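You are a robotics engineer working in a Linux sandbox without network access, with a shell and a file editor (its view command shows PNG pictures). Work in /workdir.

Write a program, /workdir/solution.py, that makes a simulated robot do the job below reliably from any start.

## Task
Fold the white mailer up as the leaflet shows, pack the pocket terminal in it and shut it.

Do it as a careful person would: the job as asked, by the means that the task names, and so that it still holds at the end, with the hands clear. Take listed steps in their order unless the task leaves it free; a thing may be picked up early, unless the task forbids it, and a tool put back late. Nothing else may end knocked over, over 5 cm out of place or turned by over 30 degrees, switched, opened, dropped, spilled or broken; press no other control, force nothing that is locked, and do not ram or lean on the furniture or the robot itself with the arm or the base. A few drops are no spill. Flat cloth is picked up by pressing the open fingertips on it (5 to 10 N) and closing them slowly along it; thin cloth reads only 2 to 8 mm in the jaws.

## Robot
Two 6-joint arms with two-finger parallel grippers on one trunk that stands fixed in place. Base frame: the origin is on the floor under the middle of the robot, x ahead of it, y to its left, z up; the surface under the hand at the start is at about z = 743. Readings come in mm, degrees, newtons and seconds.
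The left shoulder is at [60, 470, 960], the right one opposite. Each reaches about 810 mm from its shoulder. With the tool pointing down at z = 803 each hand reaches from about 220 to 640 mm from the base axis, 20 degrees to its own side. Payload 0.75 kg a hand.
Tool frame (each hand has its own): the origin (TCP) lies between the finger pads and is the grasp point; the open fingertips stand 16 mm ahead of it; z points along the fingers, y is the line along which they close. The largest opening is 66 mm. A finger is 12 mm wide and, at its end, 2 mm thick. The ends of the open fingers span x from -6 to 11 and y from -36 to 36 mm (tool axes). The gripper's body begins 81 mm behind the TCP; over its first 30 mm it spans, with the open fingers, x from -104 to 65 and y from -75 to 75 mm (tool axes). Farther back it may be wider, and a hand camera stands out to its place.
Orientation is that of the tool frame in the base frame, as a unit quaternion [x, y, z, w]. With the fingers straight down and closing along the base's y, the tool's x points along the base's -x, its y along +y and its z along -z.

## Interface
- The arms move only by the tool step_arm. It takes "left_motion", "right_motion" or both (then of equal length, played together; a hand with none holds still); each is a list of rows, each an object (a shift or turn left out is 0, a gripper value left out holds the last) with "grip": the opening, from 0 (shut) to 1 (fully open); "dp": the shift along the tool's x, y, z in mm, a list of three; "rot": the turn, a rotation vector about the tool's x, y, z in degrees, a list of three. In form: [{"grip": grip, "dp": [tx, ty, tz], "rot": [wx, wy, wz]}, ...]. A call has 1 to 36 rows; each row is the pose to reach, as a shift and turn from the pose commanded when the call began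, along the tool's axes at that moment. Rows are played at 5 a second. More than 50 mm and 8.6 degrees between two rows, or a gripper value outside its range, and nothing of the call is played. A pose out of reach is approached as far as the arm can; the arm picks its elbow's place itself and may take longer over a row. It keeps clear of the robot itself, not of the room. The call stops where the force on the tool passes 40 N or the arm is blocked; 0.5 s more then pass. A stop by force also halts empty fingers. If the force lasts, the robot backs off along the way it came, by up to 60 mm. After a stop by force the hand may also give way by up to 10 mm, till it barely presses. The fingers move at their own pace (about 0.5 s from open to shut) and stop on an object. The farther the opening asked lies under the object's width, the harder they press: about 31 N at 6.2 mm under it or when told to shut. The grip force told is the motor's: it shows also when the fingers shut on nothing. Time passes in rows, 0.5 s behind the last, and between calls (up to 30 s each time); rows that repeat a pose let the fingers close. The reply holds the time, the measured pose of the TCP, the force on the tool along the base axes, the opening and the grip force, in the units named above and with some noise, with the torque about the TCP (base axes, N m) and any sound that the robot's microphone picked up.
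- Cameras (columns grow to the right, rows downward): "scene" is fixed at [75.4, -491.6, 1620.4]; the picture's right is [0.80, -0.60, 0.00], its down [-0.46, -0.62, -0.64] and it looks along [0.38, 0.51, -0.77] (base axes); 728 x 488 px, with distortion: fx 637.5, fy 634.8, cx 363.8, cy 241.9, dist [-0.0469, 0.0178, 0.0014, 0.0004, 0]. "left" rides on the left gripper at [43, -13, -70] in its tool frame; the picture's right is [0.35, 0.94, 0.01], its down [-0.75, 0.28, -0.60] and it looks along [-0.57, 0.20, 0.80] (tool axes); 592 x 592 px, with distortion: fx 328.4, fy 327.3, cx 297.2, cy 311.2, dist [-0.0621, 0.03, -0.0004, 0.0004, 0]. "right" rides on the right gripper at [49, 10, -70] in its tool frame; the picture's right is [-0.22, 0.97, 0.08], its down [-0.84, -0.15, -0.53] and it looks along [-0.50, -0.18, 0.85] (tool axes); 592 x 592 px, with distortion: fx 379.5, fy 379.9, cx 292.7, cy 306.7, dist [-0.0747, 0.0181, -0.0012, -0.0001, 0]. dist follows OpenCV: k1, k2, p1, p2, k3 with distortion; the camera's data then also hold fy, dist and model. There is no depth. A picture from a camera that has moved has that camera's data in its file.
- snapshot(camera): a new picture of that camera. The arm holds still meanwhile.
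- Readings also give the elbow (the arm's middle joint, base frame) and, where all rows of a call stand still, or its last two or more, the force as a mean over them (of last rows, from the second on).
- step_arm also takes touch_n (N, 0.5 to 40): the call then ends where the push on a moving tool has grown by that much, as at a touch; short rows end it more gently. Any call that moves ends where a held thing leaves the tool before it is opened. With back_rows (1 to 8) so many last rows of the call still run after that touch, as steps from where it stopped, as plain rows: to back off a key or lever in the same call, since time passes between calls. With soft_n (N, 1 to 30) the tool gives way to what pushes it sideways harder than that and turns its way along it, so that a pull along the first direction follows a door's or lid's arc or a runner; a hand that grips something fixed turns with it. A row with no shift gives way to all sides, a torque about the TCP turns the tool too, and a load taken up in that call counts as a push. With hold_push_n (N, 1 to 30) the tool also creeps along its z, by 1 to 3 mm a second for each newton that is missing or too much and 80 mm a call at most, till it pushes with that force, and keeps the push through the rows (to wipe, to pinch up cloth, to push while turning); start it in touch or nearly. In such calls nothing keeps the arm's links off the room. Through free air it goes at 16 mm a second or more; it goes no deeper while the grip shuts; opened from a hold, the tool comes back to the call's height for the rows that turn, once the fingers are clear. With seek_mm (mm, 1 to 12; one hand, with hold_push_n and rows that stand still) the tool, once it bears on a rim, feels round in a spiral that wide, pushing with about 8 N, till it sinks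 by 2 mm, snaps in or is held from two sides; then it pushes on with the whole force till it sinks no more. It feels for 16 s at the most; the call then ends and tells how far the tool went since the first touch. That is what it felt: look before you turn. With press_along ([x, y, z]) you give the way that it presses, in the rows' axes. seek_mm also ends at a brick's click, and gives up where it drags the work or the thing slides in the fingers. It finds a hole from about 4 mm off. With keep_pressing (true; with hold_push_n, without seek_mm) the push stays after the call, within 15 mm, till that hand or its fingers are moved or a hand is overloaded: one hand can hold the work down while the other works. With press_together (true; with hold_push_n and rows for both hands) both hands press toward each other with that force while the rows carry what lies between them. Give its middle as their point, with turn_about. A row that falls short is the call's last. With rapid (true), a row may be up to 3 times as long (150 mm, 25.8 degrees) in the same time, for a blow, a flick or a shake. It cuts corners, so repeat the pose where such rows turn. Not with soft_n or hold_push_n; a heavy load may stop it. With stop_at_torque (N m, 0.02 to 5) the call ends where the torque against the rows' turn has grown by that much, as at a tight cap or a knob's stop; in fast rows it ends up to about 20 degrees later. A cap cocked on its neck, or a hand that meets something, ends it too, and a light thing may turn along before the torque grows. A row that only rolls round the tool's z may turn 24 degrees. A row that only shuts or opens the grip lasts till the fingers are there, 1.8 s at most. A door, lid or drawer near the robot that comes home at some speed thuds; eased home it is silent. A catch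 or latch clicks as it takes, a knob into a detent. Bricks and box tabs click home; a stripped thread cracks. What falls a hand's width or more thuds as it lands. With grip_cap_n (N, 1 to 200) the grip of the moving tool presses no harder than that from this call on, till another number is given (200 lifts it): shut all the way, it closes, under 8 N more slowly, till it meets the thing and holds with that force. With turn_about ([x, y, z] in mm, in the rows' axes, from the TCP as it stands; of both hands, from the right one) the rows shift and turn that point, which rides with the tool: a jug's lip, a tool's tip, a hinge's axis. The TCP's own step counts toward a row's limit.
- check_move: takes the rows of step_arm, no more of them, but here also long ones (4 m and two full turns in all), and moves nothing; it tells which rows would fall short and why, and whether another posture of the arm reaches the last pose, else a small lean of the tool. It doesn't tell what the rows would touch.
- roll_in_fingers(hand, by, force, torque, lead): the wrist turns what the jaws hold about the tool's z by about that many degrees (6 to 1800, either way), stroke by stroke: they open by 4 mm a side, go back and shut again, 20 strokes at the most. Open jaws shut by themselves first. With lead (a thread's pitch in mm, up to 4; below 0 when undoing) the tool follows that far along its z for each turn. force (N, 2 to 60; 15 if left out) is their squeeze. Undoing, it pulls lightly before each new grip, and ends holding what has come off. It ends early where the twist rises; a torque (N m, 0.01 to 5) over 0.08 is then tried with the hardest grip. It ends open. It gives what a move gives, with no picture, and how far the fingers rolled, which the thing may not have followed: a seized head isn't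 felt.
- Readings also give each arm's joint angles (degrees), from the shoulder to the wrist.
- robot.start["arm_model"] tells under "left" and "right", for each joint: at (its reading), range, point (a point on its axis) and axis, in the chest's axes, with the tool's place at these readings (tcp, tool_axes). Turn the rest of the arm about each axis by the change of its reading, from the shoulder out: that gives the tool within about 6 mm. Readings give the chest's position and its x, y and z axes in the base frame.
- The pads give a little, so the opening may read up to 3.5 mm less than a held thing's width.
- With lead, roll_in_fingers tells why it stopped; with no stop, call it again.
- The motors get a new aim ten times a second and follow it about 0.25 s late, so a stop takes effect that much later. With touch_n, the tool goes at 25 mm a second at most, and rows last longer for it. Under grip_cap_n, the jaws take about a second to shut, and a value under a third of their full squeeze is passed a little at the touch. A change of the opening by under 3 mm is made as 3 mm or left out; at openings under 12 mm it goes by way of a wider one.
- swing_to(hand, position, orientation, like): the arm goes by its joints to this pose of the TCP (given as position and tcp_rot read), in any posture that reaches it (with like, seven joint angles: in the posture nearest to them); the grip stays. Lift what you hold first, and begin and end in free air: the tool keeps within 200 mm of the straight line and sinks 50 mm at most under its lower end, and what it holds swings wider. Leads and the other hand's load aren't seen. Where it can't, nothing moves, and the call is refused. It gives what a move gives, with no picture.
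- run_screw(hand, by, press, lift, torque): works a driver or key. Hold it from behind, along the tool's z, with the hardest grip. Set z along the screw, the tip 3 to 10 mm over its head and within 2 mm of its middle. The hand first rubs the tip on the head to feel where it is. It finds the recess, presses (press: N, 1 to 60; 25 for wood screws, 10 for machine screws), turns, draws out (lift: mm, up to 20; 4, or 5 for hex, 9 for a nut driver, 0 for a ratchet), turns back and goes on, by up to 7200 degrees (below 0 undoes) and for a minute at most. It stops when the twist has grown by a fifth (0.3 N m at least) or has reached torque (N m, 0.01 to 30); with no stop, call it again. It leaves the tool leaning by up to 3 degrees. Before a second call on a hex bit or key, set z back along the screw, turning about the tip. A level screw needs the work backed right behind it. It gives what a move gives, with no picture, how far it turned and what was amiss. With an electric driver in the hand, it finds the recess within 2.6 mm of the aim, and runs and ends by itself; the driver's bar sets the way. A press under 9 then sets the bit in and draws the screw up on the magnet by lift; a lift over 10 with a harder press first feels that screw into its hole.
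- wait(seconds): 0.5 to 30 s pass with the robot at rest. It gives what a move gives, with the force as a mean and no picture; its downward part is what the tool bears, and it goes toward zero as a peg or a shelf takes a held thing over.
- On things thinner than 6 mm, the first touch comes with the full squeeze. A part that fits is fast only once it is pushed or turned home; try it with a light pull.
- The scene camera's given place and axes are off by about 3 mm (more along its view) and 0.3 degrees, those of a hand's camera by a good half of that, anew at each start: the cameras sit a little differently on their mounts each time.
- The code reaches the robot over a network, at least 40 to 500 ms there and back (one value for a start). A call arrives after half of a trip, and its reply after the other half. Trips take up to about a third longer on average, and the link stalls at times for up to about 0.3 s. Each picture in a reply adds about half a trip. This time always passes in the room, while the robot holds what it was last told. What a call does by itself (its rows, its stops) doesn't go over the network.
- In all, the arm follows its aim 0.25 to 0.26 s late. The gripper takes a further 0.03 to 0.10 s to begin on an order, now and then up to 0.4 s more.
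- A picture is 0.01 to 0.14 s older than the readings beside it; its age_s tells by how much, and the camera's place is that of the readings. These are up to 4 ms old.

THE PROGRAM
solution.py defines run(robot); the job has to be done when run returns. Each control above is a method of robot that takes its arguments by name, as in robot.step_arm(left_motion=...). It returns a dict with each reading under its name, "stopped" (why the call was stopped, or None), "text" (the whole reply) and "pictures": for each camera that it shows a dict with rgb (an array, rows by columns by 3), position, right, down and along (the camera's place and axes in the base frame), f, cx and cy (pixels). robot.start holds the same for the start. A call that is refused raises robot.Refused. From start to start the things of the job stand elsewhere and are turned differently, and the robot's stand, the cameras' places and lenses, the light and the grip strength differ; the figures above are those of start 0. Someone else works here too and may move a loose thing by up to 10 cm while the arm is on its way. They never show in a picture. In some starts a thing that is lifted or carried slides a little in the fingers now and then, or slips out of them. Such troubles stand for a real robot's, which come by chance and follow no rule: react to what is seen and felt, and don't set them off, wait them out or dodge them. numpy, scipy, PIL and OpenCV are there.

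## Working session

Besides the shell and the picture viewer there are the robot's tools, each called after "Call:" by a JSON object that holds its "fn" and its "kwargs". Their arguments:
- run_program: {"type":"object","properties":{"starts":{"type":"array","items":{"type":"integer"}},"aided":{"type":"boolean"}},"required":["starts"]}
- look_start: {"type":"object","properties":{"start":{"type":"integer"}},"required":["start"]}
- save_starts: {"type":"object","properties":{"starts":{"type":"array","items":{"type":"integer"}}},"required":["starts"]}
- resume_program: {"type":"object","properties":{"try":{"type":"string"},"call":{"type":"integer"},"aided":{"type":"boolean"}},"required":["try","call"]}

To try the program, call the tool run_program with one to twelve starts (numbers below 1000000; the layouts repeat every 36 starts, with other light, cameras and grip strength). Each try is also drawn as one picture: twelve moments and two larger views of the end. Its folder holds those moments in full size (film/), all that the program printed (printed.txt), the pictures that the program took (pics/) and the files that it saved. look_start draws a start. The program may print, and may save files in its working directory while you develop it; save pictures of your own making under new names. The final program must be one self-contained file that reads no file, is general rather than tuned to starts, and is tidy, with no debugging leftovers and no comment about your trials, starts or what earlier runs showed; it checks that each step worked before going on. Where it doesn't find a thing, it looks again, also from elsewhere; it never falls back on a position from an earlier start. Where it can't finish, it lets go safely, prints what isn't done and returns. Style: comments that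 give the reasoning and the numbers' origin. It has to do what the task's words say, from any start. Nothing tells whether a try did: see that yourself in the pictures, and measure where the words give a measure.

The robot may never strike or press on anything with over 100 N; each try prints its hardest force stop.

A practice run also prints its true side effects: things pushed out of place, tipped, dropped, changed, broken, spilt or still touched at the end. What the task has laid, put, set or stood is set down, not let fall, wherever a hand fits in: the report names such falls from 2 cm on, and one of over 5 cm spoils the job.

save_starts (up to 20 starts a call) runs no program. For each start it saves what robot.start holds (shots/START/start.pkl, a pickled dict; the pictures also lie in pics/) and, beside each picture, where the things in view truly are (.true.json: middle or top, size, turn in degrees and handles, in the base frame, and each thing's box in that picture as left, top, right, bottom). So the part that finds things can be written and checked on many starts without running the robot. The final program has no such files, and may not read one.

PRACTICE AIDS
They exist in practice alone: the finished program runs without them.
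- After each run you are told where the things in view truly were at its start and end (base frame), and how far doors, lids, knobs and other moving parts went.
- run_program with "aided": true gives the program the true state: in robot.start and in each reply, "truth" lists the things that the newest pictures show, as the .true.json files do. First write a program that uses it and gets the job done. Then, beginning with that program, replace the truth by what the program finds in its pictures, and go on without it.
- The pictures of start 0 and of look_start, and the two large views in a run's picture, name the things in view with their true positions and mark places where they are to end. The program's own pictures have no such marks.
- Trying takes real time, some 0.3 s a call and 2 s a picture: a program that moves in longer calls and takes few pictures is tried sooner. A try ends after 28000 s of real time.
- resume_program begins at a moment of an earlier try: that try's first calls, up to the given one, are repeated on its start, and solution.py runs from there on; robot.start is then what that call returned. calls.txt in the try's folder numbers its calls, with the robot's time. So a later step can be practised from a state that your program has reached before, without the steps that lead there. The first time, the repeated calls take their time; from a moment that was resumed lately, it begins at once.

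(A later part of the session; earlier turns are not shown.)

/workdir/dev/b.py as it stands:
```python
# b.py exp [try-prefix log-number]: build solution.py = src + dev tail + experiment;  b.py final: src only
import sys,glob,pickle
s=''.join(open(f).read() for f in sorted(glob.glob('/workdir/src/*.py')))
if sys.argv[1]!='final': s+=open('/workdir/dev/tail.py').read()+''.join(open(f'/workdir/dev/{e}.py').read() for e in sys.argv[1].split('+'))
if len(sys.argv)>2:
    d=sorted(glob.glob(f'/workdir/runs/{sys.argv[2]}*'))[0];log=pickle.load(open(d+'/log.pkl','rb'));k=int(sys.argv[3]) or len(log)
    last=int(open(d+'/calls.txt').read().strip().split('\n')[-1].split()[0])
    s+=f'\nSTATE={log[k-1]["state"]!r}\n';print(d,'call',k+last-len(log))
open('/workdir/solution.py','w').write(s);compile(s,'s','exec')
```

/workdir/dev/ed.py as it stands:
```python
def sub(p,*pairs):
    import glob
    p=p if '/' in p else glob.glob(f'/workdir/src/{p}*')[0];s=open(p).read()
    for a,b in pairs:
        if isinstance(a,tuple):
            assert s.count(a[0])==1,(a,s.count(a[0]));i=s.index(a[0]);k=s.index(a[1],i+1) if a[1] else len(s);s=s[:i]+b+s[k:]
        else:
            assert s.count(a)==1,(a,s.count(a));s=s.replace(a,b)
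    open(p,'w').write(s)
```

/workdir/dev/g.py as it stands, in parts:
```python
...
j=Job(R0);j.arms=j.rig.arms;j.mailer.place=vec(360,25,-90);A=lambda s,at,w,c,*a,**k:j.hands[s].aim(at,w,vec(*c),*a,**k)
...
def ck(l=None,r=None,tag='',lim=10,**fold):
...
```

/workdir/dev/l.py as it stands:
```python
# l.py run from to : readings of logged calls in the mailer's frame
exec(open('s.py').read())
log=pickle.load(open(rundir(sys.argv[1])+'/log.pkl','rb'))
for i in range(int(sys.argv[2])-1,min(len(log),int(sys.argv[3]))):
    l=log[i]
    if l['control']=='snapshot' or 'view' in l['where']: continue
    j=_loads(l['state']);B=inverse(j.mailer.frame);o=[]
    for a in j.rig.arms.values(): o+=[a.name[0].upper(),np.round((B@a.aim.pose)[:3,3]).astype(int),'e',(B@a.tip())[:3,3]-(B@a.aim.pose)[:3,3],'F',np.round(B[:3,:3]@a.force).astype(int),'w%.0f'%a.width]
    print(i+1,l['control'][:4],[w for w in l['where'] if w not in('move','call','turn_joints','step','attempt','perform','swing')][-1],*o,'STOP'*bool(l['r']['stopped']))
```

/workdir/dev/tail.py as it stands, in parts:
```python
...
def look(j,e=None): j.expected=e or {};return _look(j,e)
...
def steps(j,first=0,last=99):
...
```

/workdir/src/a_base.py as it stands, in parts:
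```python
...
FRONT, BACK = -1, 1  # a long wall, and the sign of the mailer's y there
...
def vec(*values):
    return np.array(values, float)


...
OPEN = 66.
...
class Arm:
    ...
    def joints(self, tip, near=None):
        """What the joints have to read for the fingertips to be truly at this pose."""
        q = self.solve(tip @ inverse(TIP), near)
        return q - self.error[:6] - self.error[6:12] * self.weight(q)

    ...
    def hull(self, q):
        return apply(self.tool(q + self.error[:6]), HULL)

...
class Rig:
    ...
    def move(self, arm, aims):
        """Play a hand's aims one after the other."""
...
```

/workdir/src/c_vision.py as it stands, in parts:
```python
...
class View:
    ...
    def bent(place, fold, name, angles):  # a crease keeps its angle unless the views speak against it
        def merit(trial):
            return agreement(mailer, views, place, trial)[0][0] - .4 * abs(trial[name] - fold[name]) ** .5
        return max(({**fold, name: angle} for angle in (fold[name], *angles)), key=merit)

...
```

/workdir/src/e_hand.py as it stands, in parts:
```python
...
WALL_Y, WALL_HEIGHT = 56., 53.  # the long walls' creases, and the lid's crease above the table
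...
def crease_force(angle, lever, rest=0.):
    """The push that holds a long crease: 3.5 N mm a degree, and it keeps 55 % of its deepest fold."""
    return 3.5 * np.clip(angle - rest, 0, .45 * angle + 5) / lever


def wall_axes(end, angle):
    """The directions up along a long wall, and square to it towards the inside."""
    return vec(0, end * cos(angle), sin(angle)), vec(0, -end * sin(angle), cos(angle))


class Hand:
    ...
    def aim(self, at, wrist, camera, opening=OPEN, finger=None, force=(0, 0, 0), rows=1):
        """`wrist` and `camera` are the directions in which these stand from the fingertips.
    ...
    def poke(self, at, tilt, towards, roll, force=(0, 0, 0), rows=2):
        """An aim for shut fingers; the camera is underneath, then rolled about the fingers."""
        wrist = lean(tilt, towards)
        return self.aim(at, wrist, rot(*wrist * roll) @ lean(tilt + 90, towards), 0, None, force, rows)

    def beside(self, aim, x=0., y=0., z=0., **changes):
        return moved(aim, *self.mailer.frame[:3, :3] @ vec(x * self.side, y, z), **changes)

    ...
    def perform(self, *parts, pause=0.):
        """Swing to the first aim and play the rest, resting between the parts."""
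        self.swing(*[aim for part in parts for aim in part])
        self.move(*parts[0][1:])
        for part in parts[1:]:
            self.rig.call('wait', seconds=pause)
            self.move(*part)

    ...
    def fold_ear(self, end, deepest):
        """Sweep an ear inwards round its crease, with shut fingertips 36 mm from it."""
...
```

Call:
{"fn": "resume_program", "kwargs": {"try": "049_start13", "call": 131, "aided": true}}

```text
start 13: the program ran to its end; ended at 263 s after 30 calls; force stops 0; side effects: pack box is still touched; picture: runs/052_start13/film.png
truly, at the start (base frame, mm): white mailer middle [278.0, 50.0, 732.0], turned -106.0 degrees; pocket terminal middle [392.0, -216.0, 745.0], turned 18.0 degrees; white mailer inside top [282.0, 49.0, 733.0], turned -106.0 degrees; white mailer left back ear middle [388.0, 142.0, 732.0], turned to 0.0 degrees (shut 90.0, open 0.0); white mailer left outer wall middle [311.0, 168.0, 732.0], turned to 0.0 degrees (shut 90.0, open 0.0); white mailer left wall top middle [319.0, 195.0, 732.0], turned to 0.0 degrees (shut 90.0, open 0.0); white mailer left lid wing middle [466.0, 108.0, 732.0], turned to 0.0 degrees (shut 90.0, open 0.0); white mailer left inner wall middle [327.0, 222.0, 732.0], turned to 0.0 degrees (shut 90.0, open 0.0); white mailer back wall middle [357.0, 28.0, 732.0], turned to -0.0 degrees (shut 90.0, open 0.0); white mailer lid middle [435.0, 6.0, 732.0], turned to -0.0 degrees (shut 90.0, open 0.0); white mailer left front ear middle [233.0, 186.0, 732.0], turned to -0.0 degrees (shut 90.0, open 0.0); white mailer right lid wing middle [408.0, -98.0, 732.0], turned to 0.0 degrees (shut 90.0, open 0.0); white mailer right back ear middle [323.0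, -85.0, 732.0], turned to 0.0 degrees (shut 90.0, open 0.0); white mailer tuck flap middle [509.0, -16.0, 732.0], turned to -0.0 degrees (shut 90.0, open 0.0); white mailer front wall middle [199.0, 73.0, 732.0], turned to 0.0 degrees (shut 90.0, open 0.0); white mailer right inner wall middle [229.0, -121.0, 732.0], turned to 0.0 degrees (shut 90.0, open 0.0)
truly, at the end (base frame, mm): white mailer middle [376.0, 39.0, 732.0], turned -81.0 degrees; pocket terminal middle [389.0, -348.0, 745.0], turned 89.0 degrees; white mailer inside top [380.0, 40.0, 733.0], turned -81.0 degrees; white mailer left front ear middle [296.0, 146.0, 756.0], turned to -0.4 degrees (shut 90.0, open 0.0); white mailer back wall middle [450.0, 51.0, 750.0], turned to 43.7 degrees (shut 90.0, open 0.0); white mailer front wall middle [315.0, 30.0, 757.0], turned to 75.7 degrees (shut 90.0, open 0.0); white mailer left outer wall middle [357.0, 160.0, 732.0], turned to 0.2 degrees (shut 90.0, open 0.0); white mailer right outer wall middle [395.0, -81.0, 732.0], turned to -0.0 degrees (shut 90.0, open 0.0); white mailer left wall top middle [353.0, 188.0, 732.0], turned to 0.8 degrees (shut 90.0, open 0.0); white mailer lid middle [508.0, 60.0, 806.0], turned to -0.5 degrees (shut 90.0, open 0.0); white mailer right front ear middle [337.0, -86.0, 757.0], turned to 8.0 degrees (shut 90.0, open 0.0); white mailer left back ear middle [427.0, 166.0, 752.0], turned to 11.0 degrees (shut 90.0, open 0.0); white mailer right wall top middle [400.0, -109.0, 732.0], turned to 1.1 degrees (shut 90.0, open 0.0); white mailer left inner wall middle [348.0, 215.0, 733.0], turned to 0.0 degrees (shut 90.0, open 0.0); white mailer right lid wing middle [527.0, -45.0, 807.0], turned to 0.0 degrees (shut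 90.0, open 0.0); white mailer right inner wall middle [404.0, -137.0, 733.0], turned to -0.1 degrees (shut 90.0, open 0.0)
truly, parts that move: white mailer left back ear turns from 90 (shut) to 0 (open) degrees: 0 at the start, 0 to 11 on the way, 11 at the end; white mailer left outer wall turns from 90 (shut) to 0 (open) degrees: 0 at the start, 0 to 0.7 on the way, 0.2 at the end; white mailer left wall top turns from 90 (shut) to 0 (open) degrees: 0 at the start, 0 to 1.2 on the way, 0.8 at the end; white mailer left lid wing turns from 90 (shut) to 0 (open) degrees: 0 at the start, -0.5 to 0 on the way, -0.5 at the end; white mailer left inner wall turns from 90 (shut) to 0 (open) degrees: 0 at the start, 0 to 0 on the way, 0 at the end; white mailer back wall turns from 90 (shut) to 0 (open) degrees: -0 at the start, -0 to 46.5 on the way, 43.7 at the end; white mailer lid turns from 90 (shut) to 0 (open) degrees: -0 at the start, -0.5 to -0 on the way, -0.5 at the end; white mailer left front ear turns from 90 (shut) to 0 (open) degrees: -0 at the start, -2 to 1.5 on the way, -0.4 at the end
3 T [363  56 -88] q81 FW=55 BW=47 LBE=13 RFE=12  
9  t  [16.4 16.6  2. ] 7 tilt 0 FW=35 BW=44 LFE=-2 LBE=11 RFE=13
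10 75 l aim [-40.  -70.3  41.7] err [-0.2  2.6  2.4] F [-2. -4. -1.] w 0.0
12  t  [16.4 16.6  2. ] 7 tilt 0 FW=86 BW=44 LBE=11 RFE=13
13 95 l aim [-40.  -55.2  44.1] err [-2.4 -0.2 -1.1] F [-3. -5. -0.] w 0.0
15  t  [16.4 16.6  2. ] 7 tilt 0 FW=101 BW=44 LBE=11 RFE=12
16 115 l aim [-40.  -40.1  41.1] err [-1.8  0.1 -0.3] F [-1. -7.  3.] w 0.0
18  t  [16.4 16.6  3. ] 7 tilt 1 FW=116 BW=44 LBE=11 ROW=-3 RWT=3 RFE=10
19 128 l aim [-40.  -31.3  36.5] err [-2.6  1.7 -2.7] F [-5. -6.  7.] w 0.0
21  t  [16.4 16.6  2. ] 7 tilt 0 FW=128 BW=44 LBE=11
22 138 l aim [-40.  -25.3  31.7] err [-1.8 -4.2  1.3] F [-12. -14.  18.] w 0.0
24  t  [16.4 16.6  2. ] 7 tilt 0 FW=128 BW=44 LBE=11
25  l aim [-40.  -25.3  31.7] err [-1.7 -4.   1.3] F [-10. -13.  17.] w 0.0
27  t  [16.4 16.6  2. ] 7 tilt 0 FW=128 BW=44 LBE=11
30  t  [16.4 16.6  2. ] 7 tilt 0 FW=76 BW=44 LBE=11 RFE=8
cpu 2
```

```bash
cd /workdir/dev && cat > t6.py <<'E'
from g import *
h=j.hands[-1];r=j.hands[1];a=h.arm;j.mailer.table=730;j.mailer.place=vec(358,55,-87)
def at(end,angle,x,up,tilt,tow,roll,gap=0):
    along,inward=wall_axes(end,angle)
    return h.poke(vec(x,WALL_Y*end,0)+up*along-(3+gap)*inward,tilt,tow,roll)
def pl(A_): x,_,z=a.hull(a.joints(A_.pose)).T;return 'pl%.0f'%np.maximum(x-175,z-833).min()
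for P in ((55,40,54,45,5,-80,15),(55,40,55,35,5,-85,14),(55,90,55,35,5,-85,14),(55,40,55,30,0,-85,14),(62,40,46,35,5,-80),(75,40,45,40,4,-60),(90,40,44,45,3,-35),(110,40,44,45,0,-15),(125,40,44,42,0,0),(140,40,44,40,0,0)):
    ck(at(FRONT,*P),None,(P,pl(at(FRONT,*P))),lim=12,FW=P[0],BW=50)
j.mailer.place=vec(380,50,-90)
for P in ((45,105,54,65,27,-30,9),(45,125,54,65,27,-30,9),(45,90,54,65,27,-30,9),(58,82,58,64,31,-30),(70,76,68,62,36,-30),(82,70,72,60,40,-30)):
    ck(at(BACK,*P),None,P,BW=P[0],FW=86)
E
python t6.py
```

```text
((55, 40, 54, 45, 5, -80, 15), 'pl17') L[ -48   28  130 -114   32   72] f+1/FW=-2
((55, 40, 55, 35, 5, -85, 14), 'pl17') L[-52  25 126 -89  22  38] f+1/FW=2
((55, 90, 55, 35, 5, -85, 14), 'pl15') L[-46  22 134 -95  24  50]
((55, 40, 55, 30, 0, -85, 14), 'pl15') L[-55  24 124 -72  16  15]
((62, 40, 46, 35, 5, -80), 'pl38') L[-49  26 123 -81  23  38] t+1/FW=-0 f+1/FW=-2 t-1/FW=-2
((75, 40, 45, 40, 4, -60), 'pl48') L[-46  27 124 -94  27  71] t+1/FW=-0 f+1/FW=-4 t-1/FW=-2
((90, 40, 44, 45, 3, -35), 'pl47') L[ -44   28  125 -103   32  107] t+1/FW=-1 f+1/FW=-5 t-1/FW=-1
((110, 40, 44, 45, 0, -15), 'pl52') L[ -43   29  124 -105   31  126] t+1/FW=-2 f+1/FW=-4
((125, 40, 44, 42, 0, 0), 'pl64') L[-43  30 121 -96  28 133] t+1/FW=-1 f+1/FW=-1
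((140, 40, 44, 40, 0, 0), 'pl73') L[-42  31 119 -91  27 128] t+1/FW=-1 f+1/FW=1
(45, 105, 54, 65, 27, -30, 9) L[-16  64  64 -63  83  99] t-1/LLW=1 f-1/LLW=-2
(45, 125, 54, 65, 27, -30, 9) L[-13  63  66 -62  84 101]
(45, 90, 54, 65, 27, -30, 9) L[-17  65  62 -64  82  98] c+1/LLW=6 f-1/LLW=-11 c-1/LLW=2
(58, 82, 58, 64, 31, -30) L[-19  62  63 -62  84  97] t-1/L=0 t-1/LLW=-2 f-1/LLW=-12 c-1/LLW=-5 rail/LLW=5
(70, 76, 68, 62, 36, -30) L[-20  61  60 -58  88  94] t-1/L=-0 t-1/LLW=-0 f-1/L=-2 f-1/LLW=-9 c-1/LLW=-3 rail/LLW=3
(82, 70, 72, 60, 40, -30) L[-22  60  60 -56  89  94] t-1/L=2 t-1/LLW=1 f-1/L=2 f-1/LLW=1 c-1/LLW=7 rail/LLW=8
```

```bash
cd /workdir/dev; cat > e1.py <<'E'
from ed import sub
sub('e',(('''        table = np.array({FRONT: ((50''','''    def fold_ear('''),'''        table = np.array({FRONT: ((55, 40, 55, 37, 5, -85), (65, 40, 46, 38, 5, -75),
                                  (90, 40, 44, 45, 3, -35), (125, 40, 43, 42, 0, 0)),
                          BACK: ((45, 118, 54, 65, 27, -30), (70, 85, 68, 62, 36, -30),
                                 (90, 70, 73, 59, 41, -30), (125, 70, 66, 50, 45, -30),
                                 (160, 70, 64, 40, 50, -30))}[end])

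        def at(angle, gap=0.):
            along, inward = wall_axes(end, angle)
            x, up, *posture = (np.interp(angle, table[:, 0], column) for column in table.T[1:])
            return self.poke(vec(x, WALL_Y * end, 0) + up * along - (3 + gap) * inward, *posture,
                             crease_force(angle, up, rest) * inward * (gap == 0))

        before, after = at(min(rest, 75), 15), at(80, 16)
        self.perform([self.beside(before, 120, 0, 70), self.beside(before, 80, 0, 20), before,
                      *map(at, np.linspace(rest, deepest, 9)[1:])],
                     [at(130), at(115), at(100), at(88, 5), after, self.beside(after, 90, 0, 20),
                      self.beside(after, 150, 0, 80, opening=OPEN)], pause=3)

'''),
("""        self.move(*parts[0][1:])
""","""        jaws_ready = abs(parts[0][0].opening - self.arm.aim.opening) < 25
        self.move(parts[0][0]._replace(rows=0 if jaws_ready else 3), *parts[0][1:])
"""),
("np.clip(self.mailer.fold['ear', self.side, end], -25, 0) - 25","np.clip(self.mailer.fold['ear', self.side, end], -45, 0) - 25"))
sub('f',("BACK: 152, FRONT: 146}[end] + 5 * attempt","BACK: 146, FRONT: 140}[end] + 4 * attempt"))
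sub('c',("""        for changes in (np.arange(-24, 25, 4), (-3, -2, -1, 1, 2, 3)):
            for name in fold:
                fold = bent(place, fold, name, fold[name] + vec(*changes))""","""        for changes in (np.arange(-48, 33, 5), (-3, -2, -1, 1, 2, 3)):
            for name in fold:
                fold = bent(place, fold, name, fold[name] + vec(*changes))"""))
E
python e1.py; cat > x.py <<'E'
def main(j):
    j.look({('wall',1):55,('wall',-1):55});steps(j,6)
E
python b.py x 049_start13 131
```

```text
/workdir/runs/049_start13 call 131
```

Call:
{"fn": "resume_program", "kwargs": {"try": "049_start13", "call": 131, "aided": true}}

```text
start 13: the program ran to its end; ended at 847 s after 258 calls; force stops 1, the hardest at 42 N; side effects: none; picture: runs/053_start13/film.png
truly, at the start (base frame, mm): white mailer middle [278.0, 50.0, 732.0], turned -106.0 degrees; pocket terminal middle [392.0, -216.0, 745.0], turned 18.0 degrees; white mailer inside top [282.0, 49.0, 733.0], turned -106.0 degrees; white mailer left back ear middle [388.0, 142.0, 732.0], turned to 0.0 degrees (shut 90.0, open 0.0); white mailer left outer wall middle [311.0, 168.0, 732.0], turned to 0.0 degrees (shut 90.0, open 0.0); white mailer left wall top middle [319.0, 195.0, 732.0], turned to 0.0 degrees (shut 90.0, open 0.0); white mailer left lid wing middle [466.0, 108.0, 732.0], turned to 0.0 degrees (shut 90.0, open 0.0); white mailer left inner wall middle [327.0, 222.0, 732.0], turned to 0.0 degrees (shut 90.0, open 0.0); white mailer back wall middle [357.0, 28.0, 732.0], turned to -0.0 degrees (shut 90.0, open 0.0); white mailer lid middle [435.0, 6.0, 732.0], turned to -0.0 degrees (shut 90.0, open 0.0); white mailer left front ear middle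 [233.0, 186.0, 732.0], turned to -0.0 degrees (shut 90.0, open 0.0); white mailer right lid wing middle [408.0, -98.0, 732.0], turned to 0.0 degrees (shut 90.0, open 0.0); white mailer right back ear middle [323.0, -85.0, 732.0], turned to 0.0 degrees (shut 90.0, open 0.0); white mailer tuck flap middle [509.0, -16.0, 732.0], turned to -0.0 degrees (shut 90.0, open 0.0); white mailer front wall middle [199.0, 73.0, 732.0], turned to 0.0 degrees (shut 90.0, open 0.0); white mailer right inner wall middle [229.0, -121.0, 732.0], turned to 0.0 degrees (shut 90.0, open 0.0)
truly, at the end (base frame, mm): white mailer right wall top middle [359.0, -39.0, 784.0], turned to 89.0 degrees (shut 90.0, open 0.0); white mailer left wall top middle [365.0, 148.0, 784.0], turned to 88.3 degrees (shut 90.0, open 0.0); white mailer left lid wing middle [363.0, 141.0, 763.0], turned to 92.0 degrees (shut 90.0, open 0.0); white mailer right outer wall middle [359.0, -42.0, 758.0], turned to 89.5 degrees (shut 90.0, open 0.0); white mailer left outer wall middle [365.0, 150.0, 758.0], turned to 89.5 degrees (shut 90.0, open 0.0); white mailer right lid wing middle [357.0, -29.0, 763.0], turned to 103.0 degrees (shut 90.0, open 0.0); white mailer right inner wall middle [359.0, -37.0, 759.0], turned to 91.2 degrees (shut 90.0, open 0.0); white mailer left inner wall middle [365.0, 146.0, 759.0], turned to 92.0 degrees (shut 90.0, open 0.0); white mailer left front ear middle [333.0, 149.0, 757.0], turned to 89.5 degrees (shut 90.0, open 0.0); white mailer lid middle [362.0, 54.0, 782.0], turned to 90.8 degrees (shut 90.0, open 0.0); white mailer back wall middle [417.0, 52.0, 758.0], turned to 91.4 degrees (shut 90.0, open 0.0); white mailer front wall middle [305.0, 56.0, 758.0], turned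 to 89.0 degrees (shut 90.0, open 0.0); white mailer tuck flap middle [307.0, 56.0, 757.0], turned to 88.8 degrees (shut 90.0, open 0.0); mailer leaflet middle [704.0, 20.0, 864.0], turned -82.0 degrees; round speaker middle [364.0, -502.0, 735.0], turned -92.0 degrees
truly, parts that move: white mailer left back ear turns from 90 (shut) to 0 (open) degrees: 0 at the start, -17.2 to 142.7 on the way, 89.5 at the end; white mailer left outer wall turns from 90 (shut) to 0 (open) degrees: 0 at the start, -9.2 to 90.5 on the way, 89.5 at the end; white mailer left wall top turns from 90 (shut) to 0 (open) degrees: 0 at the start, -0.5 to 103.2 on the way, 88.3 at the end; white mailer left lid wing turns from 90 (shut) to 0 (open) degrees: 0 at the start, -1.4 to 172 on the way, 92 at the end; white mailer left inner wall turns from 90 (shut) to 0 (open) degrees: 0 at the start, 0 to 104.6 on the way, 92 at the end; white mailer back wall turns from 90 (shut) to 0 (open) degrees: -0 at the start, -0 to 147.5 on the way, 91.4 at the end; white mailer lid turns from 90 (shut) to 0 (open) degrees: -0 at the start, -24.2 to 90.8 on the way, 90.8 at the end; white mailer left front ear turns from 90 (shut) to 0 (open) degrees: -0 at the start, -13.7 to 150.4 on the way, 89.5 at the end
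3 T [363  56 -88] q81 FW=55 BW=47 LBE=12 RFE=12  
17 T [363  56 -88] q79 FW=83 RFE=-3  
30 T [362  56 -88] q77 BW=82 TF=-6 LBE=-2  
33 T [363  56 -88] q76   
46 T [361  56 -88] q77   
66 T [382  50 -95] q77 BW=73 LOW=5 LWT=-6(1) LFE=14 LBE=83  
71 T [383  50 -95] q78 LWT=-9(1)  
85 T [383  50 -94] q77 FW=75 TF=-1 LWT=-9(1) LFE=90  
folding the ears in: the right arm was stopped: row 8 42N
108 T [387  54 -94] q80 FW=68 RBE=86  
122 T [390  58 -94] q80 LOW=-1 LWT=1 RFE=86  
138 T [364  53 -88] q77 FW=83 TF=-7(-0) LOW=39  
153 T [366  53 -88] q78 ROW=42  
  !! 162 ['heard: click, click']
169 T [369  53 -88] q79 FW=90 BW=90 TF=0 ROW=87 RWT=66(89) RIW=117(91)  
  !! 176 ['heard: click, click']
183 T [372  54 -88] q78 LOW=90 LWT=91 LIW=95 LFE=106(90) RWT=66(89) RIW=117(91)  
194 T [365  54 -89] q73 L=-28 LFE=106(90) RWT=66(89) RIW=117(91)  
210 T [367  54 -89] q76 LFE=106(90) RWT=66(89) RIW=117(91)  
224 T [366  54 -89] q75 L=-6 TF=33(55) LFE=105(90) LBE=97(90) RWT=66(89) RIW=117(91)  
227 T [366  54 -89] q83 TF=55 LBE=97(90) RWT=66(89) RIW=118(91)  
241 T [369  59 -90] q83 LLW=96 LFE=105(90) LBE=98(90) RWT=66(89) RIW=118(91) RLW=101  
247 T [371  59 -90] q81 L=38 LFE=105(90) RWT=64(89) RIW=75(91)  
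258 T [368  56 -92] q82 L=88 TF=89 LLW=128(92) LFE=102(90) LBE=105 RWT=91 RIW=92 RLW=124(103)  
cpu 59
```

View /workdir/runs/053_start13/film.png

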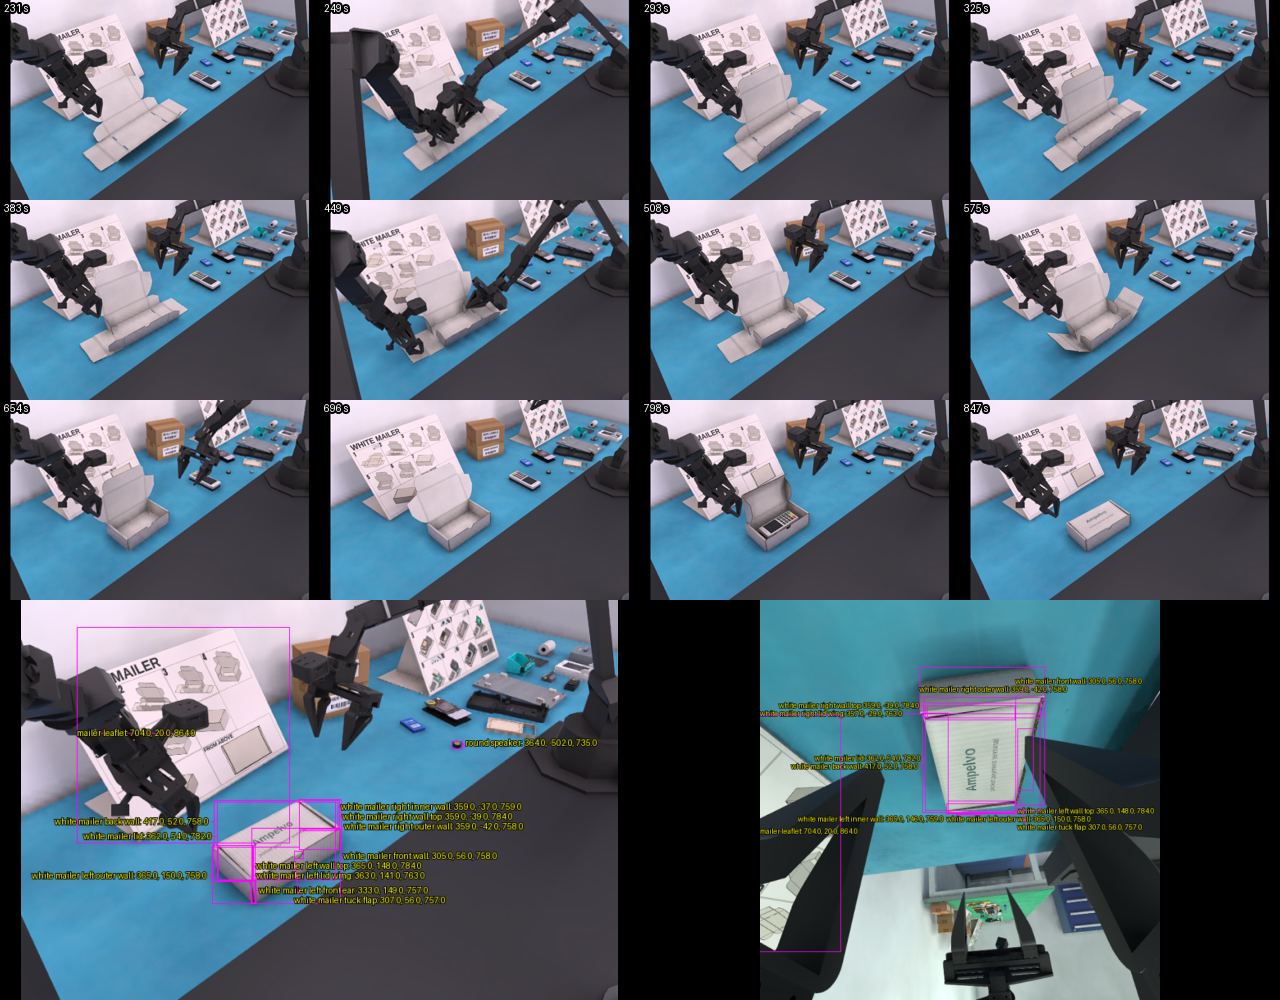

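```bash
cd /workdir/dev; mkdir -p ../bak; cp -r ../src ../bak/src053; python l.py 053 47 62; python l.py 053 86 93
```

```text
47 swin hold_down L [-154   18  167] e [-1.1  0.  -0.6] F [1 1 0] w66 R [154  16 167] e [ 17.  -16.7 -55.3] F [0 0 2] w66 
48 step hold_down L [-154   18  167] e [-1.1  0.  -0.5] F [1 2 0] w66 R [162   0   4] e [-1.1  0.3  0.2] F [ 4 -1 14] w66 
49 step hold_down L [-154   18  167] e [-1.1  0.  -0.5] F [2 2 0] w66 R [162   0   4] e [-1.   0.4  0.2] F [ 0  0 18] w66 
50 swin park L [-154   18  167] e [-196.8  106.9  163.5] F [ 1 -1 -1] w66 R [162   0   4] e [-1.   0.4  0.2] F [ 2 -1 18] w66 
51 swin fold_ear L [-349  124  330] e [ 87.   39.  186.4] F [ 0 -1 -1] w66 R [162   0   4] e [-1.   0.4  0.2] F [ 1  1 18] w66 
52 swin fold_ear L [-261  164  515] e [  37.   -85.7 -408. ] F [0 0 0] w66 R [162   0   4] e [-1.   0.4  0.2] F [ 0  0 17] w66 
53 step fold_ear L [-64  38  30] e [-2.1 -1.  -3. ] F [-1 -1  1] w0 R [162   0   4] e [-0.9  0.4  0.2] F [ 1  0 18] w66 
54 wait fold_ear L [-64  38  30] e [-2.  -0.9 -3. ] F [-1 -2  1] w0 R [162   0   4] e [-0.9  0.4  0.2] F [ 1  0 18] w66 
55 step fold_ear L [-222   28  110] e [-2.2  0.4 -1.2] F [ 1  1 -1] w0 R [162   0   4] e [-0.9  0.4  0.2] F [ 3  0 19] w66 
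56 swin fold_ear L [-222   28  110] e [  -2.3 -104.4    1.3] F [ 1  0 -2] w0 R [162   0   4] e [-0.9  0.4  0.2] F [ 1 -1 18] w66 
57 step fold_ear L [-64 -38  30] e [-26.9  14.4  -5.2] F [-26  -3  12] w0 R [162   0   4] e [1.8 2.8 0.1] F [ 3 -1 20] w66 
58 wait fold_ear L [-64 -38  30] e [-26.5  15.   -5.4] F [-25  -2   8] w0 R [162   0   4] e [2.1 2.7 0.1] F [ 6 -1 22] w66 
59 step fold_ear L [-222  -28  110] e [-1.1 -1.4 -0.3] F [ 1  1 -2] w0 R [162   0   4] e [1.8 2.6 0.2] F [ 4 -1 22] w66 
60 step lift_off L [-222  -28  110] e [-1.6 -2.4 -0.6] F [ 1  2 -1] w0 R [190   0 114] e [-0.5 -2.2 -3.1] F [-2  2  0] w66 
86 swin hold_down L [-153   -2  167] e [-19.    1.9 -54.6] F [0 1 2] w66 R [153  32 167] e [ 1.2  0.6 -1.4] F [ 2 -2 -1] w66 
87 step hold_down L [-162    0    4] e [0.5 0.4 0.5] F [-2 -1 13] w66 R [153  32 167] e [ 1.2  0.6 -1.4] F [ 2 -2  0] w66 
88 step hold_down L [-162    0    4] e [0.4 0.4 0.3] F [-2  0 23] w66 R [153  32 167] e [ 1.2  0.6 -1.4] F [ 2 -2  0] w66 
89 swin fold_ear L [-162    0    4] e [0.4 0.4 0.3] F [-2 -1 24] w66 R [153  32 167] e [ 71.6  44.3 -59.1] F [ 0  1 -2] w66 
90 step fold_ear L [-162    0    4] e [0.3 0.4 0.3] F [-3 -2 24] w66 R [64 38 30] e [ 0.2 -0.8 -1.5] F [ 3 -1  1] w0 
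91 wait fold_ear L [-162    0    4] e [0.3 0.4 0.3] F [-1 -3 22] w66 R [64 38 30] e [ 0.6 -0.3 -1.8] F [ 3 -2  2] w0 
92 step fold_ear L [-162    0    4] e [0.3 0.5 0.3] F [-4 -1 25] w66 R [222  28 110] e [ 1.  -0.5 -1.4] F [ 0  2 -2] w0 
93 swin fold_ear L [-162    0    4] e [0.3 0.5 0.3] F [-1 -2 23] w66 R [222  28 110] e [   0.8 -107.5    0.4] F [-1 -1 -2] w0 
```

```bash
cd /workdir && wc -l src/* && ls dev
```

```text
  361 src/a_base.py
  137 src/b_mailer.py
  282 src/c_vision.py
  136 src/d_room.py
  419 src/e_hand.py
  323 src/f_job.py
 1658 total
arm.py
b.py
cal1.py
cal2.py
core.py
dry.py
e1.py
e2.py
e3.py
e4.py
e5.py
ed.py
f1.py
flat.py
g.py
geo.py
h.py
keep.pkl
kin.py
l.py
lg.py
lib0.py
mk.py
mont.py
old
s.py
stiff.py
t.py
t1.py
t2.py
t3.py
t4.py
t5.py
t6.py
t7.py
tail.py
tk.py
top.py
u.py
v.py
x.py
y.py
```

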